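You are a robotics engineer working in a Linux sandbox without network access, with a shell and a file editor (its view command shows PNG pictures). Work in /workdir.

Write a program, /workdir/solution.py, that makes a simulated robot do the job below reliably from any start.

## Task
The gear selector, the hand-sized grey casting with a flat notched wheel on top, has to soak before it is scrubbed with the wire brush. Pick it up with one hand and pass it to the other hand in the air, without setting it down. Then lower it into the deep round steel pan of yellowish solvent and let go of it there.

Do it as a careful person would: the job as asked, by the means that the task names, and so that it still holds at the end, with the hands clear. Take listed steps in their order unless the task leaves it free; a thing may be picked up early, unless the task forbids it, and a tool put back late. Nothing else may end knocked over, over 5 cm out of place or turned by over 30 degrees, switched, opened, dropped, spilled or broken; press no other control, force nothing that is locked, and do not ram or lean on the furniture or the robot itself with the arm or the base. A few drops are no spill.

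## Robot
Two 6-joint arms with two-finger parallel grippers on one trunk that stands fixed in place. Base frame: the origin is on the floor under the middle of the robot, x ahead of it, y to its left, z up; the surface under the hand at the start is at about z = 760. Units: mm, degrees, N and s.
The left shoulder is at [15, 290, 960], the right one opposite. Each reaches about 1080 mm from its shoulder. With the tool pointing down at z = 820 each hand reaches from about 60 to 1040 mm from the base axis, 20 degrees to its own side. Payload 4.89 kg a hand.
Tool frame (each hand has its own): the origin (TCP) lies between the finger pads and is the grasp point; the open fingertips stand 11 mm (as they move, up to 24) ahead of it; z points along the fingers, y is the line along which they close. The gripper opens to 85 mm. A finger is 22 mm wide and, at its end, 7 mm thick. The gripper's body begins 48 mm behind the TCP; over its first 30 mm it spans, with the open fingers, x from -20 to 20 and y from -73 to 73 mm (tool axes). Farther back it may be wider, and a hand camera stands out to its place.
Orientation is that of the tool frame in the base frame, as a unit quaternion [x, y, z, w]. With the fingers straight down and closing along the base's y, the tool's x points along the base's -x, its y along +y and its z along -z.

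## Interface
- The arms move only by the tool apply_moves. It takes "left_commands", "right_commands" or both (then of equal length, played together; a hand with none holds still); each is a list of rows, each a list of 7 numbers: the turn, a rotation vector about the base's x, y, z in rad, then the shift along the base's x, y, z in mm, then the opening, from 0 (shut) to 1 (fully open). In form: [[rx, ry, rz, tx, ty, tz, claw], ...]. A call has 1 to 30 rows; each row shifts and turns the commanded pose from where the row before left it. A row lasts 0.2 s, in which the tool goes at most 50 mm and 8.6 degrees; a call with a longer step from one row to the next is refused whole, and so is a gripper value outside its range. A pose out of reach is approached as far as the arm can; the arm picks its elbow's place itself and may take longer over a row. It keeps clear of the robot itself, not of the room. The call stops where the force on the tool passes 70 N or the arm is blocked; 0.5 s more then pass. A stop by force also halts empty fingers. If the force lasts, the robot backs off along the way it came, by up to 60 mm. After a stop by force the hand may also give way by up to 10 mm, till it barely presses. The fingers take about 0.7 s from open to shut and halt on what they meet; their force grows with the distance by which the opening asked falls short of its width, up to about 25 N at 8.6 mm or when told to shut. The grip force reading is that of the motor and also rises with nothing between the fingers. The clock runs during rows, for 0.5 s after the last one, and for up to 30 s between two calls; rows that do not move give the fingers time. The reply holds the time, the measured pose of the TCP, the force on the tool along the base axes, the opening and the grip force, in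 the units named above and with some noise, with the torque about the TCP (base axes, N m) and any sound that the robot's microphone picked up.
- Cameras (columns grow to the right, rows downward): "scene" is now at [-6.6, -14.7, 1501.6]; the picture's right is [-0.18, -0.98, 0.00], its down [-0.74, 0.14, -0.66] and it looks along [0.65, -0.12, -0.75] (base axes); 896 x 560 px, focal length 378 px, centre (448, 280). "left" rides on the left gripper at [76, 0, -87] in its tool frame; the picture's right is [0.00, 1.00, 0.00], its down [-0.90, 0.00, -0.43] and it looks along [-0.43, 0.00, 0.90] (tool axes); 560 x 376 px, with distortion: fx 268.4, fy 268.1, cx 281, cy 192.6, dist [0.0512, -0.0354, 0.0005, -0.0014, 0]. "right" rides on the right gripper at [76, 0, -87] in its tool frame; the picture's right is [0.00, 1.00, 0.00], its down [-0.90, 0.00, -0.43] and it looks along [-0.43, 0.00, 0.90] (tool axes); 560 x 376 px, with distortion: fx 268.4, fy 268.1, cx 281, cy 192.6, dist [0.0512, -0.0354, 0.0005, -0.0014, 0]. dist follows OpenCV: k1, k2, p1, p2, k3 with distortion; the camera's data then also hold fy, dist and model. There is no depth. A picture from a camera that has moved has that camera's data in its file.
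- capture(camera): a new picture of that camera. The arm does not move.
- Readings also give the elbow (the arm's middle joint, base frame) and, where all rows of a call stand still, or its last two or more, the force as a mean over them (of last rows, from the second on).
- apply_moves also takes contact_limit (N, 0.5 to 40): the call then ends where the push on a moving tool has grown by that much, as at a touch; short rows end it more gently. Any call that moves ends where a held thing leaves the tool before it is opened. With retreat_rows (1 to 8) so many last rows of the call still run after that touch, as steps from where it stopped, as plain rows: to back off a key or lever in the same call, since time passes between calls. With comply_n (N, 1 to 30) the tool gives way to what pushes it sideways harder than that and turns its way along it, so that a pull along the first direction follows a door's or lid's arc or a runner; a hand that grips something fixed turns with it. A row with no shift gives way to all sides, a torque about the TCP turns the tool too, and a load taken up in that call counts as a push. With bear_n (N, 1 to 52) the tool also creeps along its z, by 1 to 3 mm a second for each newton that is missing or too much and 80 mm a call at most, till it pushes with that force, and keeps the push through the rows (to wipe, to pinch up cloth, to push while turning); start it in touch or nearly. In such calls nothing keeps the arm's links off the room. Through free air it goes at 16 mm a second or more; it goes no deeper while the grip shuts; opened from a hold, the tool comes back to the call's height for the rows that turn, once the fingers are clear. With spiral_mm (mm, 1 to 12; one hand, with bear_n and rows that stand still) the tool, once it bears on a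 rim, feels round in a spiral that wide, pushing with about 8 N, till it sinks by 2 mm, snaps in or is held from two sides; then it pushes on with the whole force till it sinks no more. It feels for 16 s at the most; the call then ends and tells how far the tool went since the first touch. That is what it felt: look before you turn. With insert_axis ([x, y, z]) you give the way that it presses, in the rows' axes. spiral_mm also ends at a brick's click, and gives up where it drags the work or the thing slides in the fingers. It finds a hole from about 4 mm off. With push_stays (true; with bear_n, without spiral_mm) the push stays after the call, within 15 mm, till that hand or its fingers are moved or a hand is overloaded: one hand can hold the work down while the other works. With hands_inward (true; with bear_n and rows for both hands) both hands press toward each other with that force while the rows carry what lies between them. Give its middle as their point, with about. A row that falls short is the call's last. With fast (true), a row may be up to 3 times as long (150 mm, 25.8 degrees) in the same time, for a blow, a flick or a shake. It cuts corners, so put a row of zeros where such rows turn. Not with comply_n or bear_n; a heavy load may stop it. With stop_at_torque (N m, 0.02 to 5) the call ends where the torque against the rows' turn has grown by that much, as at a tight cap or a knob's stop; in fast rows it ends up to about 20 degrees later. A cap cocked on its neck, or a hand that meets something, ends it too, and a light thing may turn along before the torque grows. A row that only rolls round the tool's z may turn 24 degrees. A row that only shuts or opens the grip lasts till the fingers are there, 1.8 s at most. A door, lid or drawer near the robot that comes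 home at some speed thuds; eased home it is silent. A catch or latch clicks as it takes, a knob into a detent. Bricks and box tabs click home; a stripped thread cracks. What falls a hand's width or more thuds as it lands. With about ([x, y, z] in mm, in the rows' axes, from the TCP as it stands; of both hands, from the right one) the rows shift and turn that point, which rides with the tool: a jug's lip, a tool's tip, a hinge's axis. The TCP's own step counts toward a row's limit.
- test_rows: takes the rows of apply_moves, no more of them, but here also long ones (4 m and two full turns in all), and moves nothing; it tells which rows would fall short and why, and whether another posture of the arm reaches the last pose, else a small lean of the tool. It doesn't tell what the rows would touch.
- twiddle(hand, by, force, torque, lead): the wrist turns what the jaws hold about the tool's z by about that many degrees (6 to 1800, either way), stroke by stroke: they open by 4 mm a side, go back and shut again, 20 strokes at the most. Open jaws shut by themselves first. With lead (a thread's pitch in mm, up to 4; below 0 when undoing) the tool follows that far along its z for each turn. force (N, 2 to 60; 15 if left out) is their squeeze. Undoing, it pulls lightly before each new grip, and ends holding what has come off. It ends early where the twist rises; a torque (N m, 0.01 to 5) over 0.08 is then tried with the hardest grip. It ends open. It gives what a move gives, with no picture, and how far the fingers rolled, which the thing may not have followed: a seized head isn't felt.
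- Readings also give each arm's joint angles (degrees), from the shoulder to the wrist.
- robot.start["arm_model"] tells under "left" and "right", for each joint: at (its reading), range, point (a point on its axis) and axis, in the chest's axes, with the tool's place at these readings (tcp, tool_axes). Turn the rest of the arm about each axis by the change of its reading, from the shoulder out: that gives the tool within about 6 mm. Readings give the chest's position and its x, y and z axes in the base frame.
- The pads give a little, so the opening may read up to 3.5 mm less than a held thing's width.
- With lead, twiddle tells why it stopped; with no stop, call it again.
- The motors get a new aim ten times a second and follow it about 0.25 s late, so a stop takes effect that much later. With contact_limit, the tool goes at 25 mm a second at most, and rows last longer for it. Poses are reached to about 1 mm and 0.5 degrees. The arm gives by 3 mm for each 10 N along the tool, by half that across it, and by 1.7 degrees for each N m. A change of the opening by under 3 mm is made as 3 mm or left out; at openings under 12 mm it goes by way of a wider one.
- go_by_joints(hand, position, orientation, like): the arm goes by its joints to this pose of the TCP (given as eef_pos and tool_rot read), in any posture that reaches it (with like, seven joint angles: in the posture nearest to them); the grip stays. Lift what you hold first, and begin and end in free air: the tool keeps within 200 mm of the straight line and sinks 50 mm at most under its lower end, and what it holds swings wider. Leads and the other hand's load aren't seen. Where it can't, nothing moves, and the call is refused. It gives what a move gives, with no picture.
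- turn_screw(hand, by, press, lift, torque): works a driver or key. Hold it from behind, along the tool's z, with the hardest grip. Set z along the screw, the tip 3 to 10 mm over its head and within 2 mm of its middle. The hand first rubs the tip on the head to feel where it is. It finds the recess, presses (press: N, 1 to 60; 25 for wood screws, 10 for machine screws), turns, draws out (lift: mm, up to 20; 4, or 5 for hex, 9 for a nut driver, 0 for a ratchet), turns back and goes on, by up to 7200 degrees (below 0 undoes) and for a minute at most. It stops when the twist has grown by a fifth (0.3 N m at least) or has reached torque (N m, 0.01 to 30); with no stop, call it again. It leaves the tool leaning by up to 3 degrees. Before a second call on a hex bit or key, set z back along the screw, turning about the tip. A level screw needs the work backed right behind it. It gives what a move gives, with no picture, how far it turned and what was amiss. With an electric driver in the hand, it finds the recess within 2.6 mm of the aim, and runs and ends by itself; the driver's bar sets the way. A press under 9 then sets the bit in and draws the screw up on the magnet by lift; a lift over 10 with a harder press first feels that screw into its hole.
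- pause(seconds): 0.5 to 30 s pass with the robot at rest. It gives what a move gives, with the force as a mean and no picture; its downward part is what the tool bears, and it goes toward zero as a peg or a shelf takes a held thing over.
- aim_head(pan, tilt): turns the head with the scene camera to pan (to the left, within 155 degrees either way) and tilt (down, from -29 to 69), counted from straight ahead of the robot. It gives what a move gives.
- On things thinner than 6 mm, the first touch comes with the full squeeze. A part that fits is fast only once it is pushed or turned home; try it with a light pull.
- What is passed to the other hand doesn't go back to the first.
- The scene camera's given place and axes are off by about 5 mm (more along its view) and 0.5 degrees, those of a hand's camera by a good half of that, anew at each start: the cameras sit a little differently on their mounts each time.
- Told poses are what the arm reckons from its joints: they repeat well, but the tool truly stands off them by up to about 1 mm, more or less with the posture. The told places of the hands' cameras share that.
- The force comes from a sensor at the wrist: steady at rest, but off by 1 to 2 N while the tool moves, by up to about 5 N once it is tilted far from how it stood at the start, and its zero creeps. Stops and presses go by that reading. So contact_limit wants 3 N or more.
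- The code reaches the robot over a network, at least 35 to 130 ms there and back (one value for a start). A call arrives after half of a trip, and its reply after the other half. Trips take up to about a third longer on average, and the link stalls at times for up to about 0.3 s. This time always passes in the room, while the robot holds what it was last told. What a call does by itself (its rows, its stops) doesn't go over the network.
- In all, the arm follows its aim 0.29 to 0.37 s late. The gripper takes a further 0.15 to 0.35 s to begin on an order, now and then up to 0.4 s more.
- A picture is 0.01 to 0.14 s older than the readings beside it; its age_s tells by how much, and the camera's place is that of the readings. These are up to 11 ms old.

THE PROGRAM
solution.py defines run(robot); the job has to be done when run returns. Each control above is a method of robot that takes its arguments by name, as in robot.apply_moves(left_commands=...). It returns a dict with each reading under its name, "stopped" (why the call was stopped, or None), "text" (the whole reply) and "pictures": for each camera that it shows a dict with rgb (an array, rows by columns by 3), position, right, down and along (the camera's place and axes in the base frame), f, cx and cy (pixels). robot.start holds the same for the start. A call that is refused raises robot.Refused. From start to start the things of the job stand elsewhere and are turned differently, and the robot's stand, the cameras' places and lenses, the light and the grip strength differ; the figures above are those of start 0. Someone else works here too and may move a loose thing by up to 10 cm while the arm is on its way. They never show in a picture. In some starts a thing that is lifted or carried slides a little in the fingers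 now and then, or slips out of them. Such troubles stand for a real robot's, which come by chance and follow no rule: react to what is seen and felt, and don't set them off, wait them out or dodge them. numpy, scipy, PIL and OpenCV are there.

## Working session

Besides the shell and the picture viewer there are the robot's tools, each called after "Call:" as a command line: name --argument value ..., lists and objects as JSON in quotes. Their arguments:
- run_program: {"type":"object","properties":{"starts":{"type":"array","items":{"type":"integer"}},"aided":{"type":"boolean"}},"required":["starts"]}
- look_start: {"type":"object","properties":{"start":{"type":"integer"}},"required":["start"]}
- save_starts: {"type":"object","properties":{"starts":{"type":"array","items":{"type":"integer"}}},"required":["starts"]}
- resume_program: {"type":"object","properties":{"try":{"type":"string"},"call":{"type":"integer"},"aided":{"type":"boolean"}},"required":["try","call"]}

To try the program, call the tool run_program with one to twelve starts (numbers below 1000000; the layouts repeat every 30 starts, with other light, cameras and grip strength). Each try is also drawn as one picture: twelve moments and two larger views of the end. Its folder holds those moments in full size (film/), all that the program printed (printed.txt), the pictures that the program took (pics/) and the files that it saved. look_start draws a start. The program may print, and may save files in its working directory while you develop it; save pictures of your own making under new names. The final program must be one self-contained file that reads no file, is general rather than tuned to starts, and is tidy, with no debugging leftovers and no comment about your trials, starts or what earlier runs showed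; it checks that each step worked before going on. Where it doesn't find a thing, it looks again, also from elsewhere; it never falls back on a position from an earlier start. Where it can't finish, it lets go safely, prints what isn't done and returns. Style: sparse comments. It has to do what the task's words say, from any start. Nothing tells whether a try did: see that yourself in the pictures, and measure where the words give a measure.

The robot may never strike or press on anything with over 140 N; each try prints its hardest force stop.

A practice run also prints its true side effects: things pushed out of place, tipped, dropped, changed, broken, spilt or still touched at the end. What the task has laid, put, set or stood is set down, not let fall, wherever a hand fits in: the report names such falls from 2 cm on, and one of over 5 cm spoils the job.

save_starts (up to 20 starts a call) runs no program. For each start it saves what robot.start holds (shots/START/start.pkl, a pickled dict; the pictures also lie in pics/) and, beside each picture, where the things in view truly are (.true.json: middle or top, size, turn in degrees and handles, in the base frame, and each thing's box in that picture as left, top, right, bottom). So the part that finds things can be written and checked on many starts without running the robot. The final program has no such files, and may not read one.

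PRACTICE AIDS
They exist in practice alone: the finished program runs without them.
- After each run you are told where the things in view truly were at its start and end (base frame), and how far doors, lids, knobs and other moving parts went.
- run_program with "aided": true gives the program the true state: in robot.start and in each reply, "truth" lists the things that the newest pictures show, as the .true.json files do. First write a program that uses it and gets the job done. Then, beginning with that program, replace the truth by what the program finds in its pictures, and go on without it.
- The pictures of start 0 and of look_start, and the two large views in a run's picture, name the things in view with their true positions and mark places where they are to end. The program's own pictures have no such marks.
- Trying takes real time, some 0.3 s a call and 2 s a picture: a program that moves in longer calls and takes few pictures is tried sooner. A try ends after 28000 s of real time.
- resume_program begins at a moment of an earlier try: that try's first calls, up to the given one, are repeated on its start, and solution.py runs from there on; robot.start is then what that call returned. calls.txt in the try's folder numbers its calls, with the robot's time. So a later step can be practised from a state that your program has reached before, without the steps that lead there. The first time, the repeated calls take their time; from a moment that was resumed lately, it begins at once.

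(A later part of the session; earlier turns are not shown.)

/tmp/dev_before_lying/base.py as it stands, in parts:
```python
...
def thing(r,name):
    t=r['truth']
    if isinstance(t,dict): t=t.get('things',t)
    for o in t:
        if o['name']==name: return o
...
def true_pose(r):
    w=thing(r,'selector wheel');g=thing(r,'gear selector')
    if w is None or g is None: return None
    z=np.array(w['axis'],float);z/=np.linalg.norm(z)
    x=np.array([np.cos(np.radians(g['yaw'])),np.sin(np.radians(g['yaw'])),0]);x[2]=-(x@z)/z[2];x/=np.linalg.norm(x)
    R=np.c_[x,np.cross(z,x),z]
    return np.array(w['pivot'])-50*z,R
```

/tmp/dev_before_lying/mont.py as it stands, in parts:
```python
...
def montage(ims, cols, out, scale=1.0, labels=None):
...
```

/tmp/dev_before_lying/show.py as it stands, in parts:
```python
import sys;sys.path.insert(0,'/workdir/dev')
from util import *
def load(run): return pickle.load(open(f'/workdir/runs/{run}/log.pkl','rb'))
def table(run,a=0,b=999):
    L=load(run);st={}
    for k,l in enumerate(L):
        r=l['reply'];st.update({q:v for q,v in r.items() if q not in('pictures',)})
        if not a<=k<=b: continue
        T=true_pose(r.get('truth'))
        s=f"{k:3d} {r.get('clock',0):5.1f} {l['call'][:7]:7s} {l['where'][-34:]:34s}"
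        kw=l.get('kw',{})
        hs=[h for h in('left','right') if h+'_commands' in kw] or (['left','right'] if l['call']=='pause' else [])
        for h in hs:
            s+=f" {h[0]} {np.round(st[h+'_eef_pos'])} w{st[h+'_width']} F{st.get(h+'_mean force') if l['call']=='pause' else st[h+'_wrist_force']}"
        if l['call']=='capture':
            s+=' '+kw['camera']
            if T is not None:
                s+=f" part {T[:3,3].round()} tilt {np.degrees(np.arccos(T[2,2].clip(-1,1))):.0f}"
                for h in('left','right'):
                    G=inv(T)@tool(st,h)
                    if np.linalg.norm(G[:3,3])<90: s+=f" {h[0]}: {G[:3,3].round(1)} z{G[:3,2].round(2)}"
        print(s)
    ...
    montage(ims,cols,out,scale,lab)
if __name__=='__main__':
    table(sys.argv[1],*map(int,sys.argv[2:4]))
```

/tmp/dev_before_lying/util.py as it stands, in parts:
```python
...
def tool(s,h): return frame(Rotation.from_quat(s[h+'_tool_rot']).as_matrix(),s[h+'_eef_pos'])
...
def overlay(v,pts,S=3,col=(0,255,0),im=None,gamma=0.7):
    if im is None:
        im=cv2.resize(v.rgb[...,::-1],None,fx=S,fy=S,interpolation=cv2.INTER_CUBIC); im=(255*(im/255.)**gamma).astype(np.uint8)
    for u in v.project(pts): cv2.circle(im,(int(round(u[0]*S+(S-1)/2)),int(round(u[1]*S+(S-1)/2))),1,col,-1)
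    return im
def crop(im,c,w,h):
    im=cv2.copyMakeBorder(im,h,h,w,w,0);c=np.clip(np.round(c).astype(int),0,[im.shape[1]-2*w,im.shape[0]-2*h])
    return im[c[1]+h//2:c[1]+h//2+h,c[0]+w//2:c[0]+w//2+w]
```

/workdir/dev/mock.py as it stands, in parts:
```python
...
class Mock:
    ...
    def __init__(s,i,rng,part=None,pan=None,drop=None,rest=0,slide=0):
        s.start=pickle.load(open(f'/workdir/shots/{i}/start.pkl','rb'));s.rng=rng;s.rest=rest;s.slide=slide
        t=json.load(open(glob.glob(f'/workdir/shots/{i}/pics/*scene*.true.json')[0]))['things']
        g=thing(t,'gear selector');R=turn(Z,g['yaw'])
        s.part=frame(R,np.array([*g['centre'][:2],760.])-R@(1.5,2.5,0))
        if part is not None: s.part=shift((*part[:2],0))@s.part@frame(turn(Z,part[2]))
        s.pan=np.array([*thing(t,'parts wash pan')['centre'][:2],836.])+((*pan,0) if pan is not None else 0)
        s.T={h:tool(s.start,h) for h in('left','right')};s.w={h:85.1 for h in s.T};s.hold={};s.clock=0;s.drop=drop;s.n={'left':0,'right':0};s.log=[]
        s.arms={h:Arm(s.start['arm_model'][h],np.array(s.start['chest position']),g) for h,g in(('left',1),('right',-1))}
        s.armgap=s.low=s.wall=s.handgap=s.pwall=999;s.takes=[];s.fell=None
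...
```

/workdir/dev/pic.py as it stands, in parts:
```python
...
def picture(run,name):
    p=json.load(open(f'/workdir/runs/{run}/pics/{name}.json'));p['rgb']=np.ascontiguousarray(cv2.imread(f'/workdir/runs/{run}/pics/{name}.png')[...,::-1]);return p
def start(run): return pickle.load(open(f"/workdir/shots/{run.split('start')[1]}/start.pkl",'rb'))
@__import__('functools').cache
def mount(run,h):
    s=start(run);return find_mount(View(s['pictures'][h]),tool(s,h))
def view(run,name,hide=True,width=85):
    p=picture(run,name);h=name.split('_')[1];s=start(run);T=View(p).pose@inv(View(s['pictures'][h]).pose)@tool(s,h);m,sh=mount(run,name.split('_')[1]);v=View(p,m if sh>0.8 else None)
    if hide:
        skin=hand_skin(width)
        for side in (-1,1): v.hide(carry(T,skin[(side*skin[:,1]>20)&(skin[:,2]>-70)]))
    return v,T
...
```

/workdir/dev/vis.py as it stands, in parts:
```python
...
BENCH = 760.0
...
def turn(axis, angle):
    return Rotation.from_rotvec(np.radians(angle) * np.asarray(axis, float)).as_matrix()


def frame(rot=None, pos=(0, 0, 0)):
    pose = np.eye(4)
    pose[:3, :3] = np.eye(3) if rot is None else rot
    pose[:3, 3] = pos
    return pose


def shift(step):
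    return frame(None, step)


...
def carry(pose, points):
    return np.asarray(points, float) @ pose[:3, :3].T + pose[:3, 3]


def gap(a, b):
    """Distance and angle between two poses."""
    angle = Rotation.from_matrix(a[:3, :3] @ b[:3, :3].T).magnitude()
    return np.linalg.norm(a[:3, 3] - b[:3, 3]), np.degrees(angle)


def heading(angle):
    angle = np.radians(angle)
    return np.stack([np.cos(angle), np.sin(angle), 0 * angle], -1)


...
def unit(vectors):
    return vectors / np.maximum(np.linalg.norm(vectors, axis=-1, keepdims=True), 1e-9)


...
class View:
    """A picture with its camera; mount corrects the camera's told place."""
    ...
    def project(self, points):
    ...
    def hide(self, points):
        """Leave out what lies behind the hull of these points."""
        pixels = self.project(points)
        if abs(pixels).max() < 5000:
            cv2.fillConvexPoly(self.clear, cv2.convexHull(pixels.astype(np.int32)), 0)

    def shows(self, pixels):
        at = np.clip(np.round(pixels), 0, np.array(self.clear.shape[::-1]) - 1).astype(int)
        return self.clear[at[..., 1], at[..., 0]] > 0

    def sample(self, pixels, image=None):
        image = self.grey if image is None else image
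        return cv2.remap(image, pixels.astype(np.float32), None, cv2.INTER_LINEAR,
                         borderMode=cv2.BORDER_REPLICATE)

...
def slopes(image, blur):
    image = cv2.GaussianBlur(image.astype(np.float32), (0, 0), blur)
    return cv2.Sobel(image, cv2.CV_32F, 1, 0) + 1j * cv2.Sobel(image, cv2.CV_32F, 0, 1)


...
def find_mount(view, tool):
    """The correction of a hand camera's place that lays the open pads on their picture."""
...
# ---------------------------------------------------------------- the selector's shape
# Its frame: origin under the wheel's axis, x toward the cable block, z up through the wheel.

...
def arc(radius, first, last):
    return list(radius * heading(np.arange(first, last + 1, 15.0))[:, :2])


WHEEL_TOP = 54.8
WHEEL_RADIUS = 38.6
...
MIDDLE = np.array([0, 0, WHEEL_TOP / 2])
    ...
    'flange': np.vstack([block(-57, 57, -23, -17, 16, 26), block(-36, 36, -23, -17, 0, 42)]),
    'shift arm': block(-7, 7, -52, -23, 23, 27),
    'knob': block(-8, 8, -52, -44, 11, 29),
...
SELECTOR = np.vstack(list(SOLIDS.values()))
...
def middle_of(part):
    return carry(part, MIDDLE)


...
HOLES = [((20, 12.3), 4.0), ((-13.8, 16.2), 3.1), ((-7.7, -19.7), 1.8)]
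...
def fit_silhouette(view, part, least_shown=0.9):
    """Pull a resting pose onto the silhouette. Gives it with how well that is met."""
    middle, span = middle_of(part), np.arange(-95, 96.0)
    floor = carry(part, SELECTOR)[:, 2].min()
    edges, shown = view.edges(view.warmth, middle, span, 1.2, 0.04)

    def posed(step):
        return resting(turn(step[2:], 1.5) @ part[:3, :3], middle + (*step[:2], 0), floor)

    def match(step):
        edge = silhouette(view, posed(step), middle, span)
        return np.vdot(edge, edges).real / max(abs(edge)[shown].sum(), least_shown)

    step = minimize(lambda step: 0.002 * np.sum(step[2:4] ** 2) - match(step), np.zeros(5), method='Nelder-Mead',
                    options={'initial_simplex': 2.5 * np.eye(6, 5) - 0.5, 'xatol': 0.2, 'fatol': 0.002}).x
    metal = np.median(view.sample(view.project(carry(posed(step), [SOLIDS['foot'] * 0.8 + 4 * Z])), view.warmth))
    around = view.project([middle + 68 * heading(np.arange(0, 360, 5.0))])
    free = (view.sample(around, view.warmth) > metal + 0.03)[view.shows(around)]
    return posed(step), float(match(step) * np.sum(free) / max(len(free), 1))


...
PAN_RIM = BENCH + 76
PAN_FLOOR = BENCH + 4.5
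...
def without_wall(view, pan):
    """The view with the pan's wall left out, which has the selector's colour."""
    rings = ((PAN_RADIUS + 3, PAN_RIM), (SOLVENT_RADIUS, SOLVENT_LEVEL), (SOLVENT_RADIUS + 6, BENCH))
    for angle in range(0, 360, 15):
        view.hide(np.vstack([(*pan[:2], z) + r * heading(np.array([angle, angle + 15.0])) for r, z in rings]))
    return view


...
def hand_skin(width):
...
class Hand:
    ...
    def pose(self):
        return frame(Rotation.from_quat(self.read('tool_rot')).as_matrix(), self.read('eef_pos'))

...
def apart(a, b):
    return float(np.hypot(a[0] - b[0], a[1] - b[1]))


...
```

View /workdir/view/a.png

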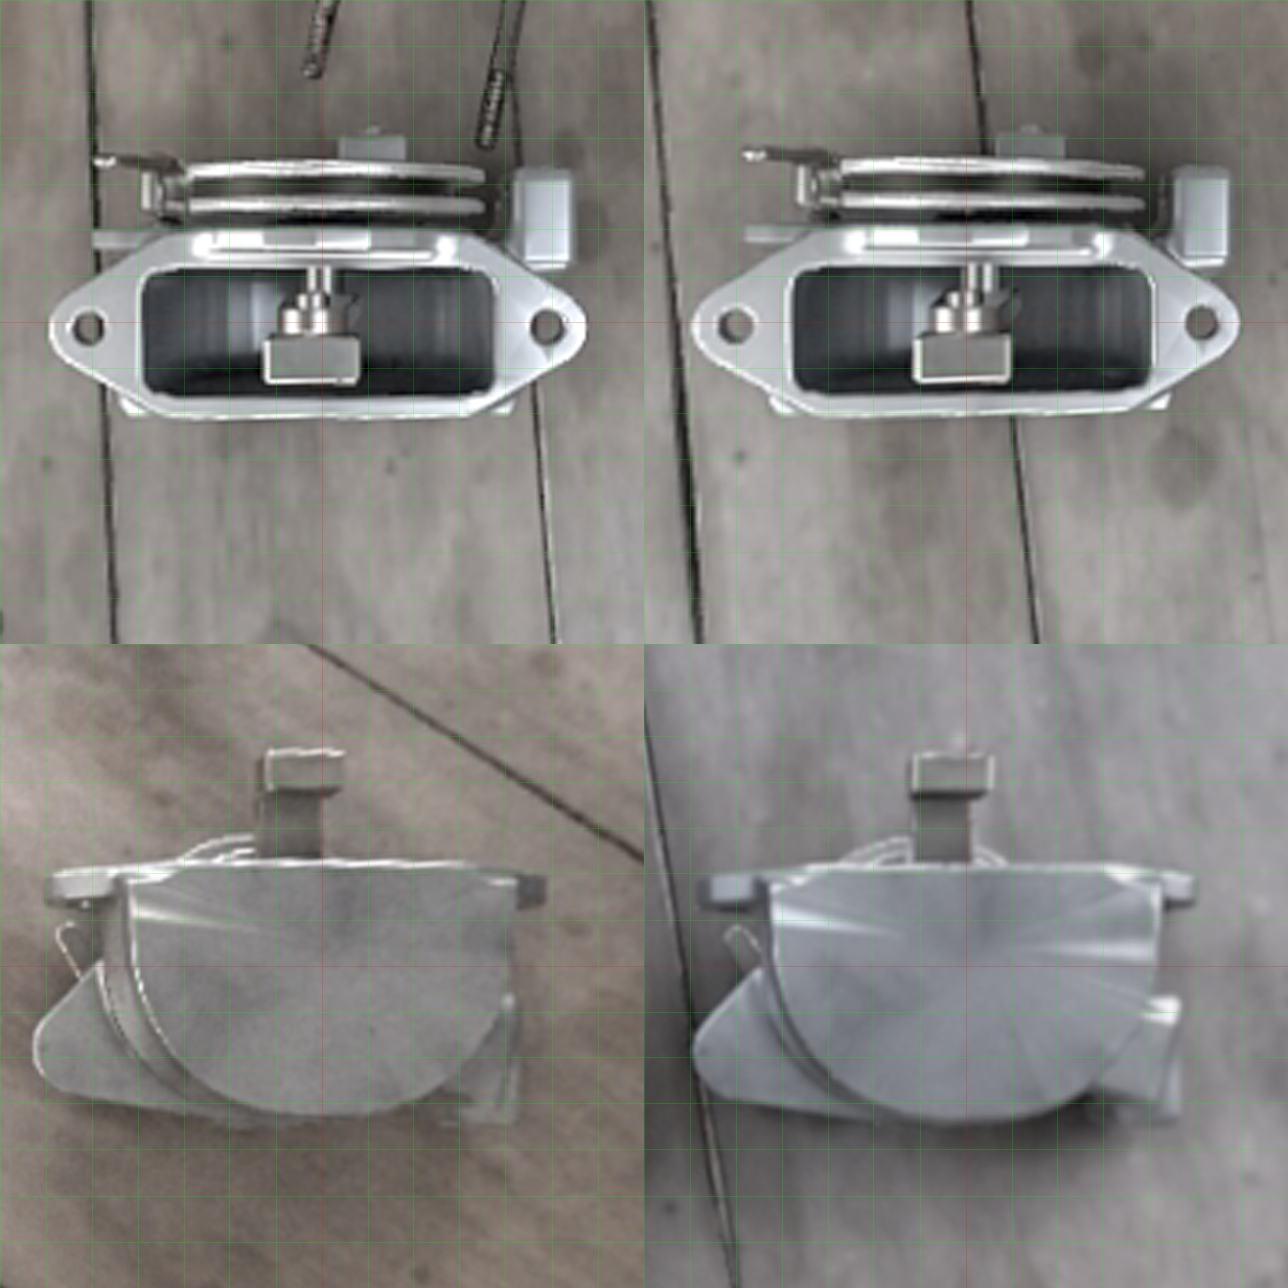

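```bash
cd /workdir && cp -r dev dev_bak_1130 && cat > dev/data.py <<'E'
import sys;sys.path.insert(0,'/workdir/dev')
from show import *
import glob,os,pic
def hidden(v,T,w):
    skin=hand_skin(min(w,85))
    for side in (-1,1): v.hide(carry(T,skin[(side*skin[:,1]>20)&(skin[:,2]>-70)]))
    return v
def collect(run):
    L=load(run);st={};out=[];seen=set();mounts={};pan=None
    for k,l in enumerate(L):
        r=l.get('reply') or {};st.update({q:v for q,v in r.items() if q!='pictures'})
        p=thing(r.get('truth'),'parts wash pan')
        if p: pan=np.array([*p['centre'][:2],PAN_RIM])
        for h,p in r.get('pictures',{}).items():
            if h=='scene' or st[h+'_width']<84.5 or h in mounts: continue
            m,s=find_mount(View(p),tool(st,h))
            if s>0.8: mounts[h]=m
        if l.get('call')!='capture':continue
        try:T=true_pose(r.get('truth'))
        except Exception: T=None
        (h,p),=r['pictures'].items()
        if T is None or h=='scene' or min(st['left_width'],st['right_width'])<60 or pan is None: continue
        if np.linalg.norm(middle_of(T)-st[h+'_eef_pos'])<60 or carry(T,SELECTOR)[:,2].min()>800: continue
        key=(h,*np.round(np.r_[T[:3,3],st[h+'_eef_pos']]/8))
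        if key in seen: continue
        seen.add(key);out.append(dict(name=f'{run}:{k}{h[0]}',picture=p,mount=mounts.get(h),tool=tool(st,h),width=st[h+'_width'],true=T,pan=pan))
    return out
def view_of(d,wall=True):
    v=hidden(View(d['picture'],d['mount']),d['tool'],d['width'])
    return without_wall(v,d['pan']) if wall else v
if __name__=='__main__':
    D=[]
    for f in sorted(glob.glob('/workdir/runs/*/log.pkl')):
        run=f.split('/')[-2]
        if run[:3]>='013':
            try:D+=collect(run)
            except Exception as e: print(run,repr(e))
    for run,mid,pan,ns in(('024_start107083',(713,406,797),None,['117_left','119_left','127_right','138_left','101_right','103_right','106_right']),('024_start151129',(758,-73,811),None,['075_right','077_right','080_right','085_right'])):
        s=pickle.load(open(f"/workdir/shots/{run.split('start')[1]}/start.pkl",'rb'))
        t=json.load(open(glob.glob(f"/workdir/shots/{run.split('start')[1]}/pics/*scene*.true.json")[0]))['things']
        pan=np.array([*thing(t,'parts wash pan')['centre'][:2],PAN_RIM])
        for n in ns:
            v,T=pic.view(run,n);D.append(dict(name=f'{run}:{n}',picture=pic.picture(run,n),mount=pic.mount(run,n[4:])[0],tool=T,width=85,true=None,mid=np.array(mid,float),pan=pan))
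    for d in D:
        if d['true'] is not None: d['mid']=middle_of(d['true'])
    pickle.dump(D,open('/workdir/dev/lying.pkl','wb'));print(len(D),sum(d['true'] is None or d['true'][2,2]<.9 for d in D))
E
OMP_NUM_THREADS=1 python dev/data.py
```

```text
244 63
```

```bash
cd /workdir && cat > dev/proto.py <<'E'
import sys;sys.path.insert(0,'/workdir/dev')
from data import *
import functools
from scipy import fft

def prism2(corners, low, high):
    return np.array([[(x, y, z) for x, y in corners] for z in (low, high)], float)
def block2(x0, x1, y0, y1, low, high):
    return prism2([(x0, y0), (x1, y0), (x1, y1), (x0, y1)], low, high)
def mirrored(half): return [*half, *[(-x, y) for x, y in half[::-1]]]
SH = {
    'foot': prism2([(42, -18), *(np.array(arc(1, 0, 180)) * (42, 37.5) - (0, 5)), (-42, -18)], 0, 37),
    'plate': prism2([*arc(34.5, -155, 100), (-25, 32.5), (-52, 29), (-58, 25), (-60, 18), (-48, 0)], 38, 41),
    'flange': prism2(mirrored([(33, 0), (55, 11.5), (58.5, 16), (58.5, 22), (55, 26.5), (33, 40)]), -23, -17)[..., [0, 2, 1]],
    'shift arm': block2(-7, 7, -46, -23, 18, 22),
    'knob': block2(-9, 9, -52, -44, 9, 18),
    'cable block': block2(46, 61, 4, 37, 34, 57),
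    'bracket': block2(30, 46, 12, 28, 24, 44),
    'disc': prism2(arc(WHEEL_RADIUS, 0, 345), 44.5, 47.5),
    'wheel': prism2(arc(WHEEL_RADIUS, 0, 345), 52, WHEEL_TOP),
    'clamp': block2(4, 20, -27, -18, 55, 62),
    'lever': prism2([(-37, 27), (-43, 29), (-48, 26), (-45, 0), (-52, -13), (-47, -16), (-35, 0)], 56, 58)}
def ring(c): return list(zip(c, np.roll(c, -1, 0)))
def build(step=3.0):
    global HULLS,POINTS,ALONG
    HULLS=[np.unique(ConvexHull(s.reshape(-1,3)).equations.round(3),axis=0) for s in SH.values()]
    lines=[]
    for low,high in SH.values():
        side=unit(np.roll(low,-1,0)-low);sharp=np.sum(side*np.roll(side,1,0),1)<0.6
        lines+=ring(low)+ring(high)+list(zip(low[sharp],high[sharp]))
    flat=lambda c:np.array([(x,-23,z) for x,z in c],float)
    lines+=ring(flat(mirrored([(36,4),(39,7),(39,29),(36,32)])))
    for s in(-50,50): lines+=ring(flat(np.array(arc(3.5,0,345))[::3]+(s,19)))
    for at,r in HOLES[:2]: lines+=ring(np.c_[np.array(arc(r,0,345))[::3]+at,np.full(8,WHEEL_TOP)])
    rows=np.array([[*(a+(b-a)*(k+.5)/n),*((b-a)/n)] for a,b in lines for n in [int(np.linalg.norm(b-a)/step)+1] for k in range(n)])
    POINTS,ALONG=rows[:,:3],rows[:,3:]
build()
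def covered(points,toward):
    hit=np.zeros(len(points),bool)
    for planes in HULLS:
        rate=planes[:,:3]@toward+1e-6
        t=-(points@planes[:,:3].T+planes[:,3]+0.3)/rate
        hit|=np.maximum(t[:,rate<0].max(1),0)<t[:,rate>0].min(1)
    return hit
def seen_edges(toward):
    seen=~covered(POINTS,toward);p,a=POINTS[seen],ALONG[seen]
    across=unit(np.cross(a,toward))
    out=covered(p-2.5*across-200*toward,toward)*1.0-covered(p+2.5*across-200*toward,toward)
    return p,a,out   # out=+1: free on the +across side

def facing(view,place,roll,cell,half):
    """A virtual camera at the same eye, looking at a place."""
    ray=place-view.pose[:3,3];z=unit(ray);x=unit(np.cross(view.pose[:3,1],z));R=np.c_[x,np.cross(z,x),z]@turn(Z,roll)
    span=cell*np.arange(-half,half,1.0)
    px=view.project(place+np.stack(np.meshgrid(span,span),-1)@R[:,:2].T)
    return R,px
P=dict(gb=0.8,gf=0.35,wb=1.2,wf=0.04,ww=1.0,cb=2.2)
def fields(view,place,cell=1.0,half=120):
    R,px=facing(view,place,0,cell,half);shown=cv2.erode(np.uint8(view.shows(px)),None,iterations=2)
    g=slopes(np.log(view.sample(px)),P['gb']);w=slopes(view.sample(px,view.warmth),P['wb'])
    g=g*g/(abs(g)**2+P['gf']**2)*shown;w=w/np.hypot(abs(w),P['wf'])*shown
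    return R,np.dstack([g.real,g.imag,w.real,w.imag,shown]).astype(np.float32)
def looks(n=220):
    k=np.arange(n)+.5;z=1-2*k/n
    return np.c_[np.sqrt(1-z*z)[:,None]*heading(k*137.508)[:,:2],z]
CELL=3.0;N=80
def terms(xy,along,out):
    """xy complex position, along complex tangent"""
    n=-1j*unit1(along);L=abs(along)
    return L*n*n,L*n*out,L
def unit1(c): return c/np.maximum(abs(c),1e-9)
def cx(v): return v[...,0]+1j*v[...,1]
@functools.cache
def templates():
    rots,pats=[],[]
    for d in looks():
        rot=Rotation.align_vectors([-Z],[d])[0].as_matrix()
        p,a,out=seen_edges(d);xy=((p-MIDDLE)@rot.T)[:,:2]/CELL;a=cx(a@rot.T)
        n=1j*unit1(a);L=abs(a)
        t=np.zeros((2,N,N),np.complex64);c=np.round(xy).astype(int)%N
        np.add.at(t[0],(c[:,1],c[:,0]),L*n*n/L.sum());np.add.at(t[1],(c[:,1],c[:,0]),L*n*out/(L@abs(out)))
        rots.append(rot);pats.append(np.conj(fft.fft2(t)))
    return np.array(rots),np.array(pats)
def coarse(view,place,count=12,reach=16):
    R,F=fields(view,place,1.0,170);F=cv2.GaussianBlur(F[...,:4].copy(),(0,0),P['cb']);rots,pats=templates();fits=[]
    for roll in range(0,360,12):
        e=np.exp(1j*np.radians(roll));span=CELL*np.arange(-N//2,N//2);at=np.add.outer(1j*span,span)*e+170+170j
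        f=cv2.remap(F,at.real.astype(np.float32),at.imag.astype(np.float32),cv2.INTER_LINEAR)
        s=fft.fft2(np.array([cx(f[...,:2])/e/e,P['ww']*cx(f[...,2:])/e],np.complex64))
        m=fft.ifft2(pats[:,0]*s[0]+pats[:,1]*s[1]).real[:,N//2-reach:N//2+reach+1,N//2-reach:N//2+reach+1].reshape(len(rots),-1)
        for k in np.argsort(-m.max(1))[:4]:
            r,c=divmod(m[k].argmax(),2*reach+1);Rr=R@turn(Z,roll)
            fits.append((m[k].max(),frame(Rr@rots[k],place+Rr@(CELL*np.array([c-reach,r-reach,0])))@shift(-MIDDLE)))
    return sorted(fits,key=lambda f:-f[0])[:count]
def grounded(part,eye,floor):
    ray=middle_of(part)-eye
    return shift(ray*(floor-(SELECTOR@part[2,:3]).min()-part[2,3])/ray[2])@part
def refine(view,part,floor,detail=False):
    eye=view.pose[:3,3];part=grounded(part,eye,floor);place=middle_of(part);R,F0=fields(view,place,1.0,100);dist=np.linalg.norm(place-eye)
    def flat(pts):
        q=(pts-eye)@R;return cx(q)*dist/q[:,2]
    for blur,size in((2.0,3.0),(0.7,1.2)):
        F=np.dstack([cv2.GaussianBlur(F0[...,:4].copy(),(0,0),blur),F0[...,4]])
        p,a,out=seen_edges(unit(eye-middle_of(part))@part[:3,:3]);mid=middle_of(part)
        def posed(s): return grounded(frame(turn(s[2:],1.3)@part[:3,:3],mid+R[:,:2]@s[:2])@shift(-MIDDLE),eye,floor)
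        def parts(s):
            T=posed(s);xy=flat(carry(T,p));t=flat(carry(T,p+a))-xy;L=abs(t);n=1j*unit1(t)
            f=cv2.remap(F[...,:4],(xy.real+100)[None].astype(np.float32),(xy.imag+100)[None].astype(np.float32),cv2.INTER_LINEAR)[0]
            sh=F[np.clip(xy.imag+100,0,199).astype(int),np.clip(xy.real+100,0,199).astype(int),4]
            return np.vdot(L*n*n,cx(f[:,:2])).real/max(L@sh,.7*L.sum()),np.vdot(L*n*out,cx(f[:,2:])).real/max((L*abs(out))@sh,.7*L@abs(out))
        s=minimize(lambda s:-np.dot(parts(s),(1,P['ww'])),np.zeros(5),method='Nelder-Mead',options={'initial_simplex':size*(np.eye(6,5)-.2),'xatol':.25,'fatol':.003}).x
        sc=parts(s);part=posed(s)
    return part,sc
def draw(v,T,l='',size=320):
    mid=middle_of(T);d=np.linalg.norm(v.pose[:3,3]-mid);S=d/v.focal[0]*size/170
    p,a,out=seen_edges(unit(v.pose[:3,3]-mid)@T[:3,:3])
    im=overlay(v,carry(T,p[out==0]),S=S);overlay(v,carry(T,p[out!=0]),S=S,col=(0,0,255),im=im)
    im=crop(im,v.project(mid)*S,size,size).copy();cv2.putText(im,l,(4,16),0,.5,(0,255,255),1,cv2.LINE_AA);return im
def floor_of(d): return PAN_FLOOR if apart(d['mid'],d['pan'])<100 else BENCH
D=pickle.load(open('/workdir/dev/lying.pkl','rb'))
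LY=[d for d in D if d['true'] is None or d['true'][2,2]<.9]
if __name__=='__main__':
    rng=np.random.default_rng(0);ims=[];t=time.time();templates();print(time.time()-t,len(POINTS))
    for d in LY:
        v=view_of(d)
        if not v.shows(v.project(d['mid'])): continue
        t=time.time();c=coarse(v,np.array([*d['mid'][:2],floor_of(d)+33])+(*rng.uniform(-25,25,2),0));t1=time.time()-t
        fits=[refine(v,T,floor_of(d)) for _,T in c[:6]];k=int(np.argmax([np.dot(f[1],(1,P['ww'])) for f in fits]));T,sc=fits[k]
        e=np.round(gap(T@shift(MIDDLE),d['true']@shift(MIDDLE)),1) if d['true'] is not None else (middle_of(T).round(),T[2,:3].round(2))
        print(d['name'],f"d{np.linalg.norm(v.pose[:3,3]-d['mid']):.0f} coarse {c[0][0]:.2f} k{k}",np.round(sc,2),e,f'{t1:.1f} {time.time()-t:.1f}',flush=True);ims.append(draw(v,T,d['name'][4:],260))
    montage(ims[::2][:30],6,'/workdir/view/a.png')
E
OMP_NUM_THREADS=1 python dev/proto.py
```

```text
0.6854026317596436 1532
014_start1:1l d383 coarse 0.83 k2 [0.28 0.8 ] [1.2 5.8] 0.4 0.8
016_start16:46r d332 coarse 1.00 k5 [0.58 0.72] [1.1 5.6] 0.4 0.9
016_start19:41r d423 coarse 0.94 k4 [0.56 0.78] [1.1 1. ] 0.4 0.9
016_start19:43r d339 coarse 0.93 k5 [0.61 0.74] [1.3 2.5] 0.4 0.9
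016_start19:47r d247 coarse 0.86 k2 [0.56 0.68] [3.7 7.2] 0.4 1.0
016_start19:58r d388 coarse 0.95 k2 [0.59 0.72] [1.  5.4] 0.5 0.9
016_start19:60r d339 coarse 0.92 k0 [0.59 0.72] [1.9 6.5] 0.4 0.8
016_start19:64r d248 coarse 0.87 k0 [0.58 0.67] [3.2 6.6] 0.4 1.1
016_start19:91r d337 coarse 0.96 k2 [0.63 0.79] [1.9 4.9] 0.4 0.9
016_start20:43r d412 coarse 0.94 k3 [0.57 0.77] [1.4 7.5] 0.4 0.9
016_start20:45r d341 coarse 0.92 k3 [0.6 0.7] [1.  5.4] 0.4 0.8
016_start20:49r d248 coarse 0.86 k1 [0.49 0.65] [1.3 7. ] 0.4 0.8
016_start4:47r d336 coarse 0.97 k5 [0.62 0.64] [2.7 3.4] 0.3 0.8
017_start1:27l d491 coarse 0.73 k0 [0.36 0.68] [2.  2.9] 0.3 0.7
017_start1:29l d352 coarse 0.79 k2 [0.35 0.85] [1.5 1.5] 0.4 0.8
017_start1:33l d264 coarse 0.65 k2 [0.32 0.76] [1.9 2.3] 0.4 0.9
017_start1:44l d398 coarse 0.91 k1 [0.36 0.86] [0.6 0.5] 0.4 0.8
017_start1:46l d350 coarse 0.90 k2 [0.32 0.84] [1.5 1.3] 0.4 0.9
017_start1:50l d265 coarse 0.68 k3 [0.37 0.78] [1.1 0.7] 0.4 0.9
017_start1:62l d415 coarse 0.90 k2 [0.38 0.79] [0.5 2.9] 0.4 0.8
017_start1:64l d350 coarse 0.87 k1 [0.37 0.78] [1.1 1.5] 0.4 0.8
017_start1:68l d264 coarse 0.63 k4 [0.32 0.75] [1.6 3.3] 0.5 1.0
017_start1:93r d461 coarse 0.71 k1 [0.39 0.64] [3.7 3.8] 0.5 0.9
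017_start1:95r d455 coarse 0.56 k0 [0.36 0.55] [2.2 2.8] 0.5 0.9
017_start1:99r d399 coarse 0.71 k1 [0.38 0.78] [2.9 1.1] 0.4 1.0
017_start1:101r d350 coarse 0.66 k1 [0.45 0.75] [1.5 1.9] 0.5 0.9
017_start1:103r d394 coarse 0.69 k3 [0.42 0.71] [2.4 1.7] 0.4 0.8
017_start11:26l d386 coarse 0.70 k4 [0.37 0.68] [1.5 1.7] 0.5 1.0
017_start11:28l d342 coarse 0.77 k2 [0.36 0.68] [2.6 3.2] 0.4 0.9
017_start11:32l d260 coarse 0.72 k1 [0.11 0.48] [ 16.7 166. ] 0.4 1.1
018_start1:2r d455 coarse 0.66 k3 [0.34 0.7 ] [2.8 3.7] 0.5 0.9
018_start1:4r d349 coarse 0.67 k2 [0.45 0.74] [1.  1.3] 0.4 0.7
018_start1:15r d394 coarse 0.88 k3 [0.46 0.76] [3.1 3.1] 0.4 0.8
018_start1:17r d351 coarse 0.79 k0 [0.43 0.74] [1.1 0.8] 0.4 0.8
018_start1:21r d267 coarse 0.65 k3 [0.32 0.72] [3.5 4.6] 0.4 0.8
018_start1:36r d349 coarse 1.02 k1 [0.42 0.82] [2.2 2. ] 0.4 0.9
019_start11:7r d381 coarse 0.93 k4 [0.47 0.78] [ 15.7 169.7] 0.4 0.8
019_start11:9r d337 coarse 0.98 k0 [0.36 0.86] [16.6 14.9] 0.4 0.8
019_start11:13r d249 coarse 0.89 k2 [0.58 0.76] [2.5 5.7] 0.4 0.9
020_start11:2r d381 coarse 0.95 k5 [0.47 0.78] [ 15.6 167.8] 0.5 0.9
020_start11:4r d336 coarse 0.96 k3 [0.38 0.84] [11.8 10.2] 0.4 0.9
020_start11:8r d249 coarse 0.93 k2 [0.56 0.77] [5.1 4.5] 0.5 1.1
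021_start20:26r d415 coarse 0.95 k3 [0.54 0.79] [1.7 1.7] 0.4 0.9
021_start20:28r d361 coarse 0.96 k1 [0.57 0.75] [1.7 1.7] 0.5 0.9
021_start20:40r d412 coarse 0.96 k2 [0.56 0.72] [1.2 6. ] 0.5 0.9
021_start20:42r d362 coarse 0.96 k4 [0.58 0.71] [1.9 5.1] 0.4 0.8
021_start20:54r d419 coarse 0.97 k5 [0.54 0.72] [1.1 2.4] 0.4 1.0
021_start20:56r d370 coarse 0.97 k0 [0.58 0.7 ] [1.  3.2] 0.4 0.9
021_start20:70r d387 coarse 1.02 k4 [0.61 0.7 ] [1.4 2.3] 0.4 1.0
021_start20:72r d341 coarse 1.00 k4 [0.61 0.58] [1.1 0.9] 0.4 0.9
021_start20:76r d248 coarse 0.87 k3 [0.59 0.66] [2.8 6.4] 0.4 1.0
024_start107083:117_left d391 coarse 0.70 k0 [0.37 0.62] (array([713., 404., 797.]), array([ 0.02, -1.  ,  0.09])) 0.4 0.9
024_start107083:119_left d343 coarse 0.73 k1 [0.42 0.61] (array([713., 404., 797.]), array([ 0.05, -0.99,  0.1 ])) 0.5 0.9
024_start107083:127_right d256 coarse 0.66 k5 [0.34 0.35] (array([715., 405., 797.]), array([ 0.03, -1.  ,  0.06])) 0.5 1.1
024_start107083:138_left d383 coarse 0.71 k4 [0.41 0.6 ] (array([713., 404., 797.]), array([ 0.02, -1.  ,  0.1 ])) 0.4 0.9
024_start107083:103_right d518 coarse 0.60 k1 [0.34 0.43] (array([697., 388., 820.]), array([-0.84,  0.33,  0.44])) 0.5 0.9
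024_start151129:075_right d444 coarse 0.81 k3 [0.35 0.61] (array([760., -74., 806.]), array([ 0.06, -0.66, -0.75])) 0.4 0.9
024_start151129:077_right d389 coarse 0.78 k1 [0.36 0.7 ] (array([759., -74., 809.]), array([-0.04, -0.67, -0.74])) 0.4 1.0
024_start151129:080_right d329 coarse 0.78 k2 [0.37 0.79] (array([759., -74., 808.]), array([-0.02, -0.66, -0.75])) 0.4 0.9
024_start151129:085_right d252 coarse 0.64 k2 [0.27 0.56] (array([757., -72., 801.]), array([-0.04, -0.26, -0.97])) 0.4 0.9
```

View /workdir/view/a.png

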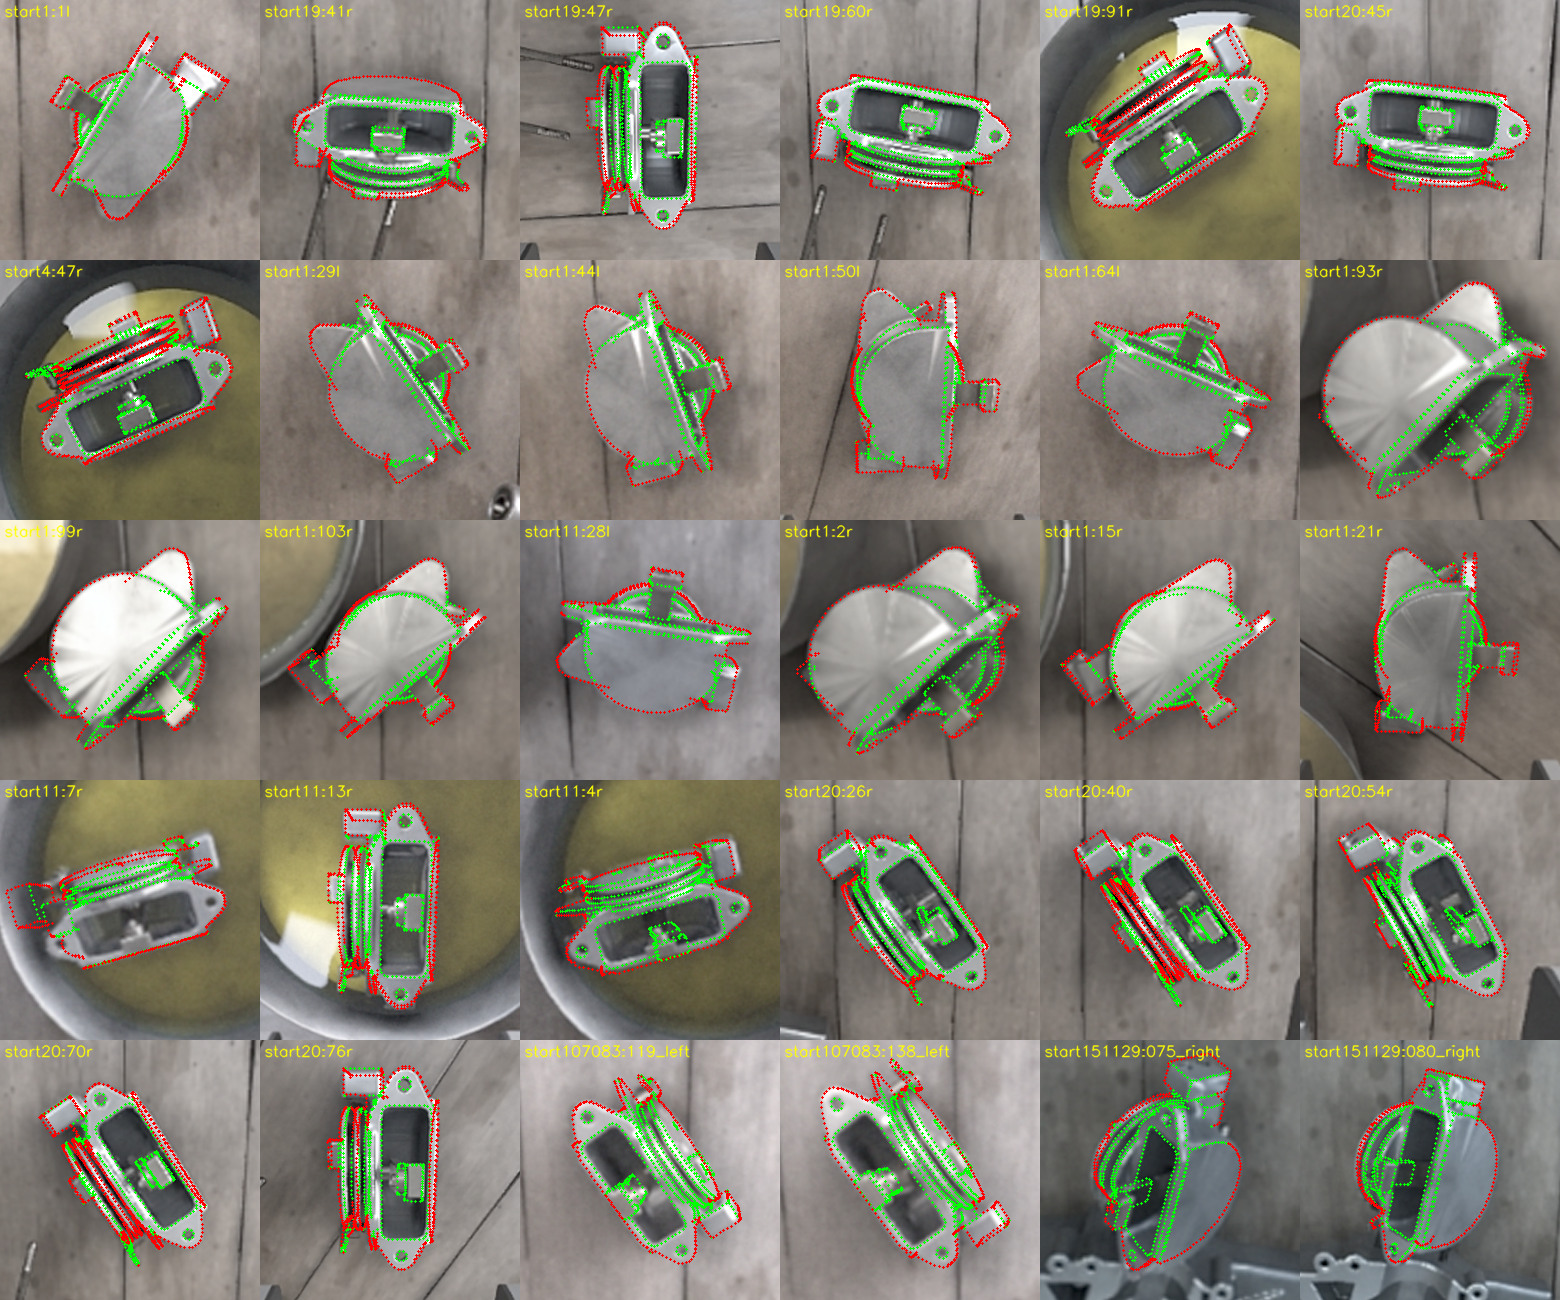

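```bash
cd /workdir && cat > /tmp/v3.py <<'E'
import sys;sys.path.insert(0,'/workdir/dev')
from proto import *
ims=[]
for n in sys.argv[1:]:
    d=next(d for d in D if d['name'].endswith(n));v=view_of(d)
    T=d['true']
    if T is None: T=max((refine(v,T,BENCH) for _,T in coarse(v,d['mid'])[:6]),key=lambda f:sum(f[1]))[0]
    ims.append(draw(v,T,n,520))
montage(ims,3,'/workdir/view/a.png')
E
python /tmp/v3.py 14_start1:1l 19:47r 1:101r 1:50l 11:32l 080_right 085_right 127_right 20:76r
```

```text
(no output)
```

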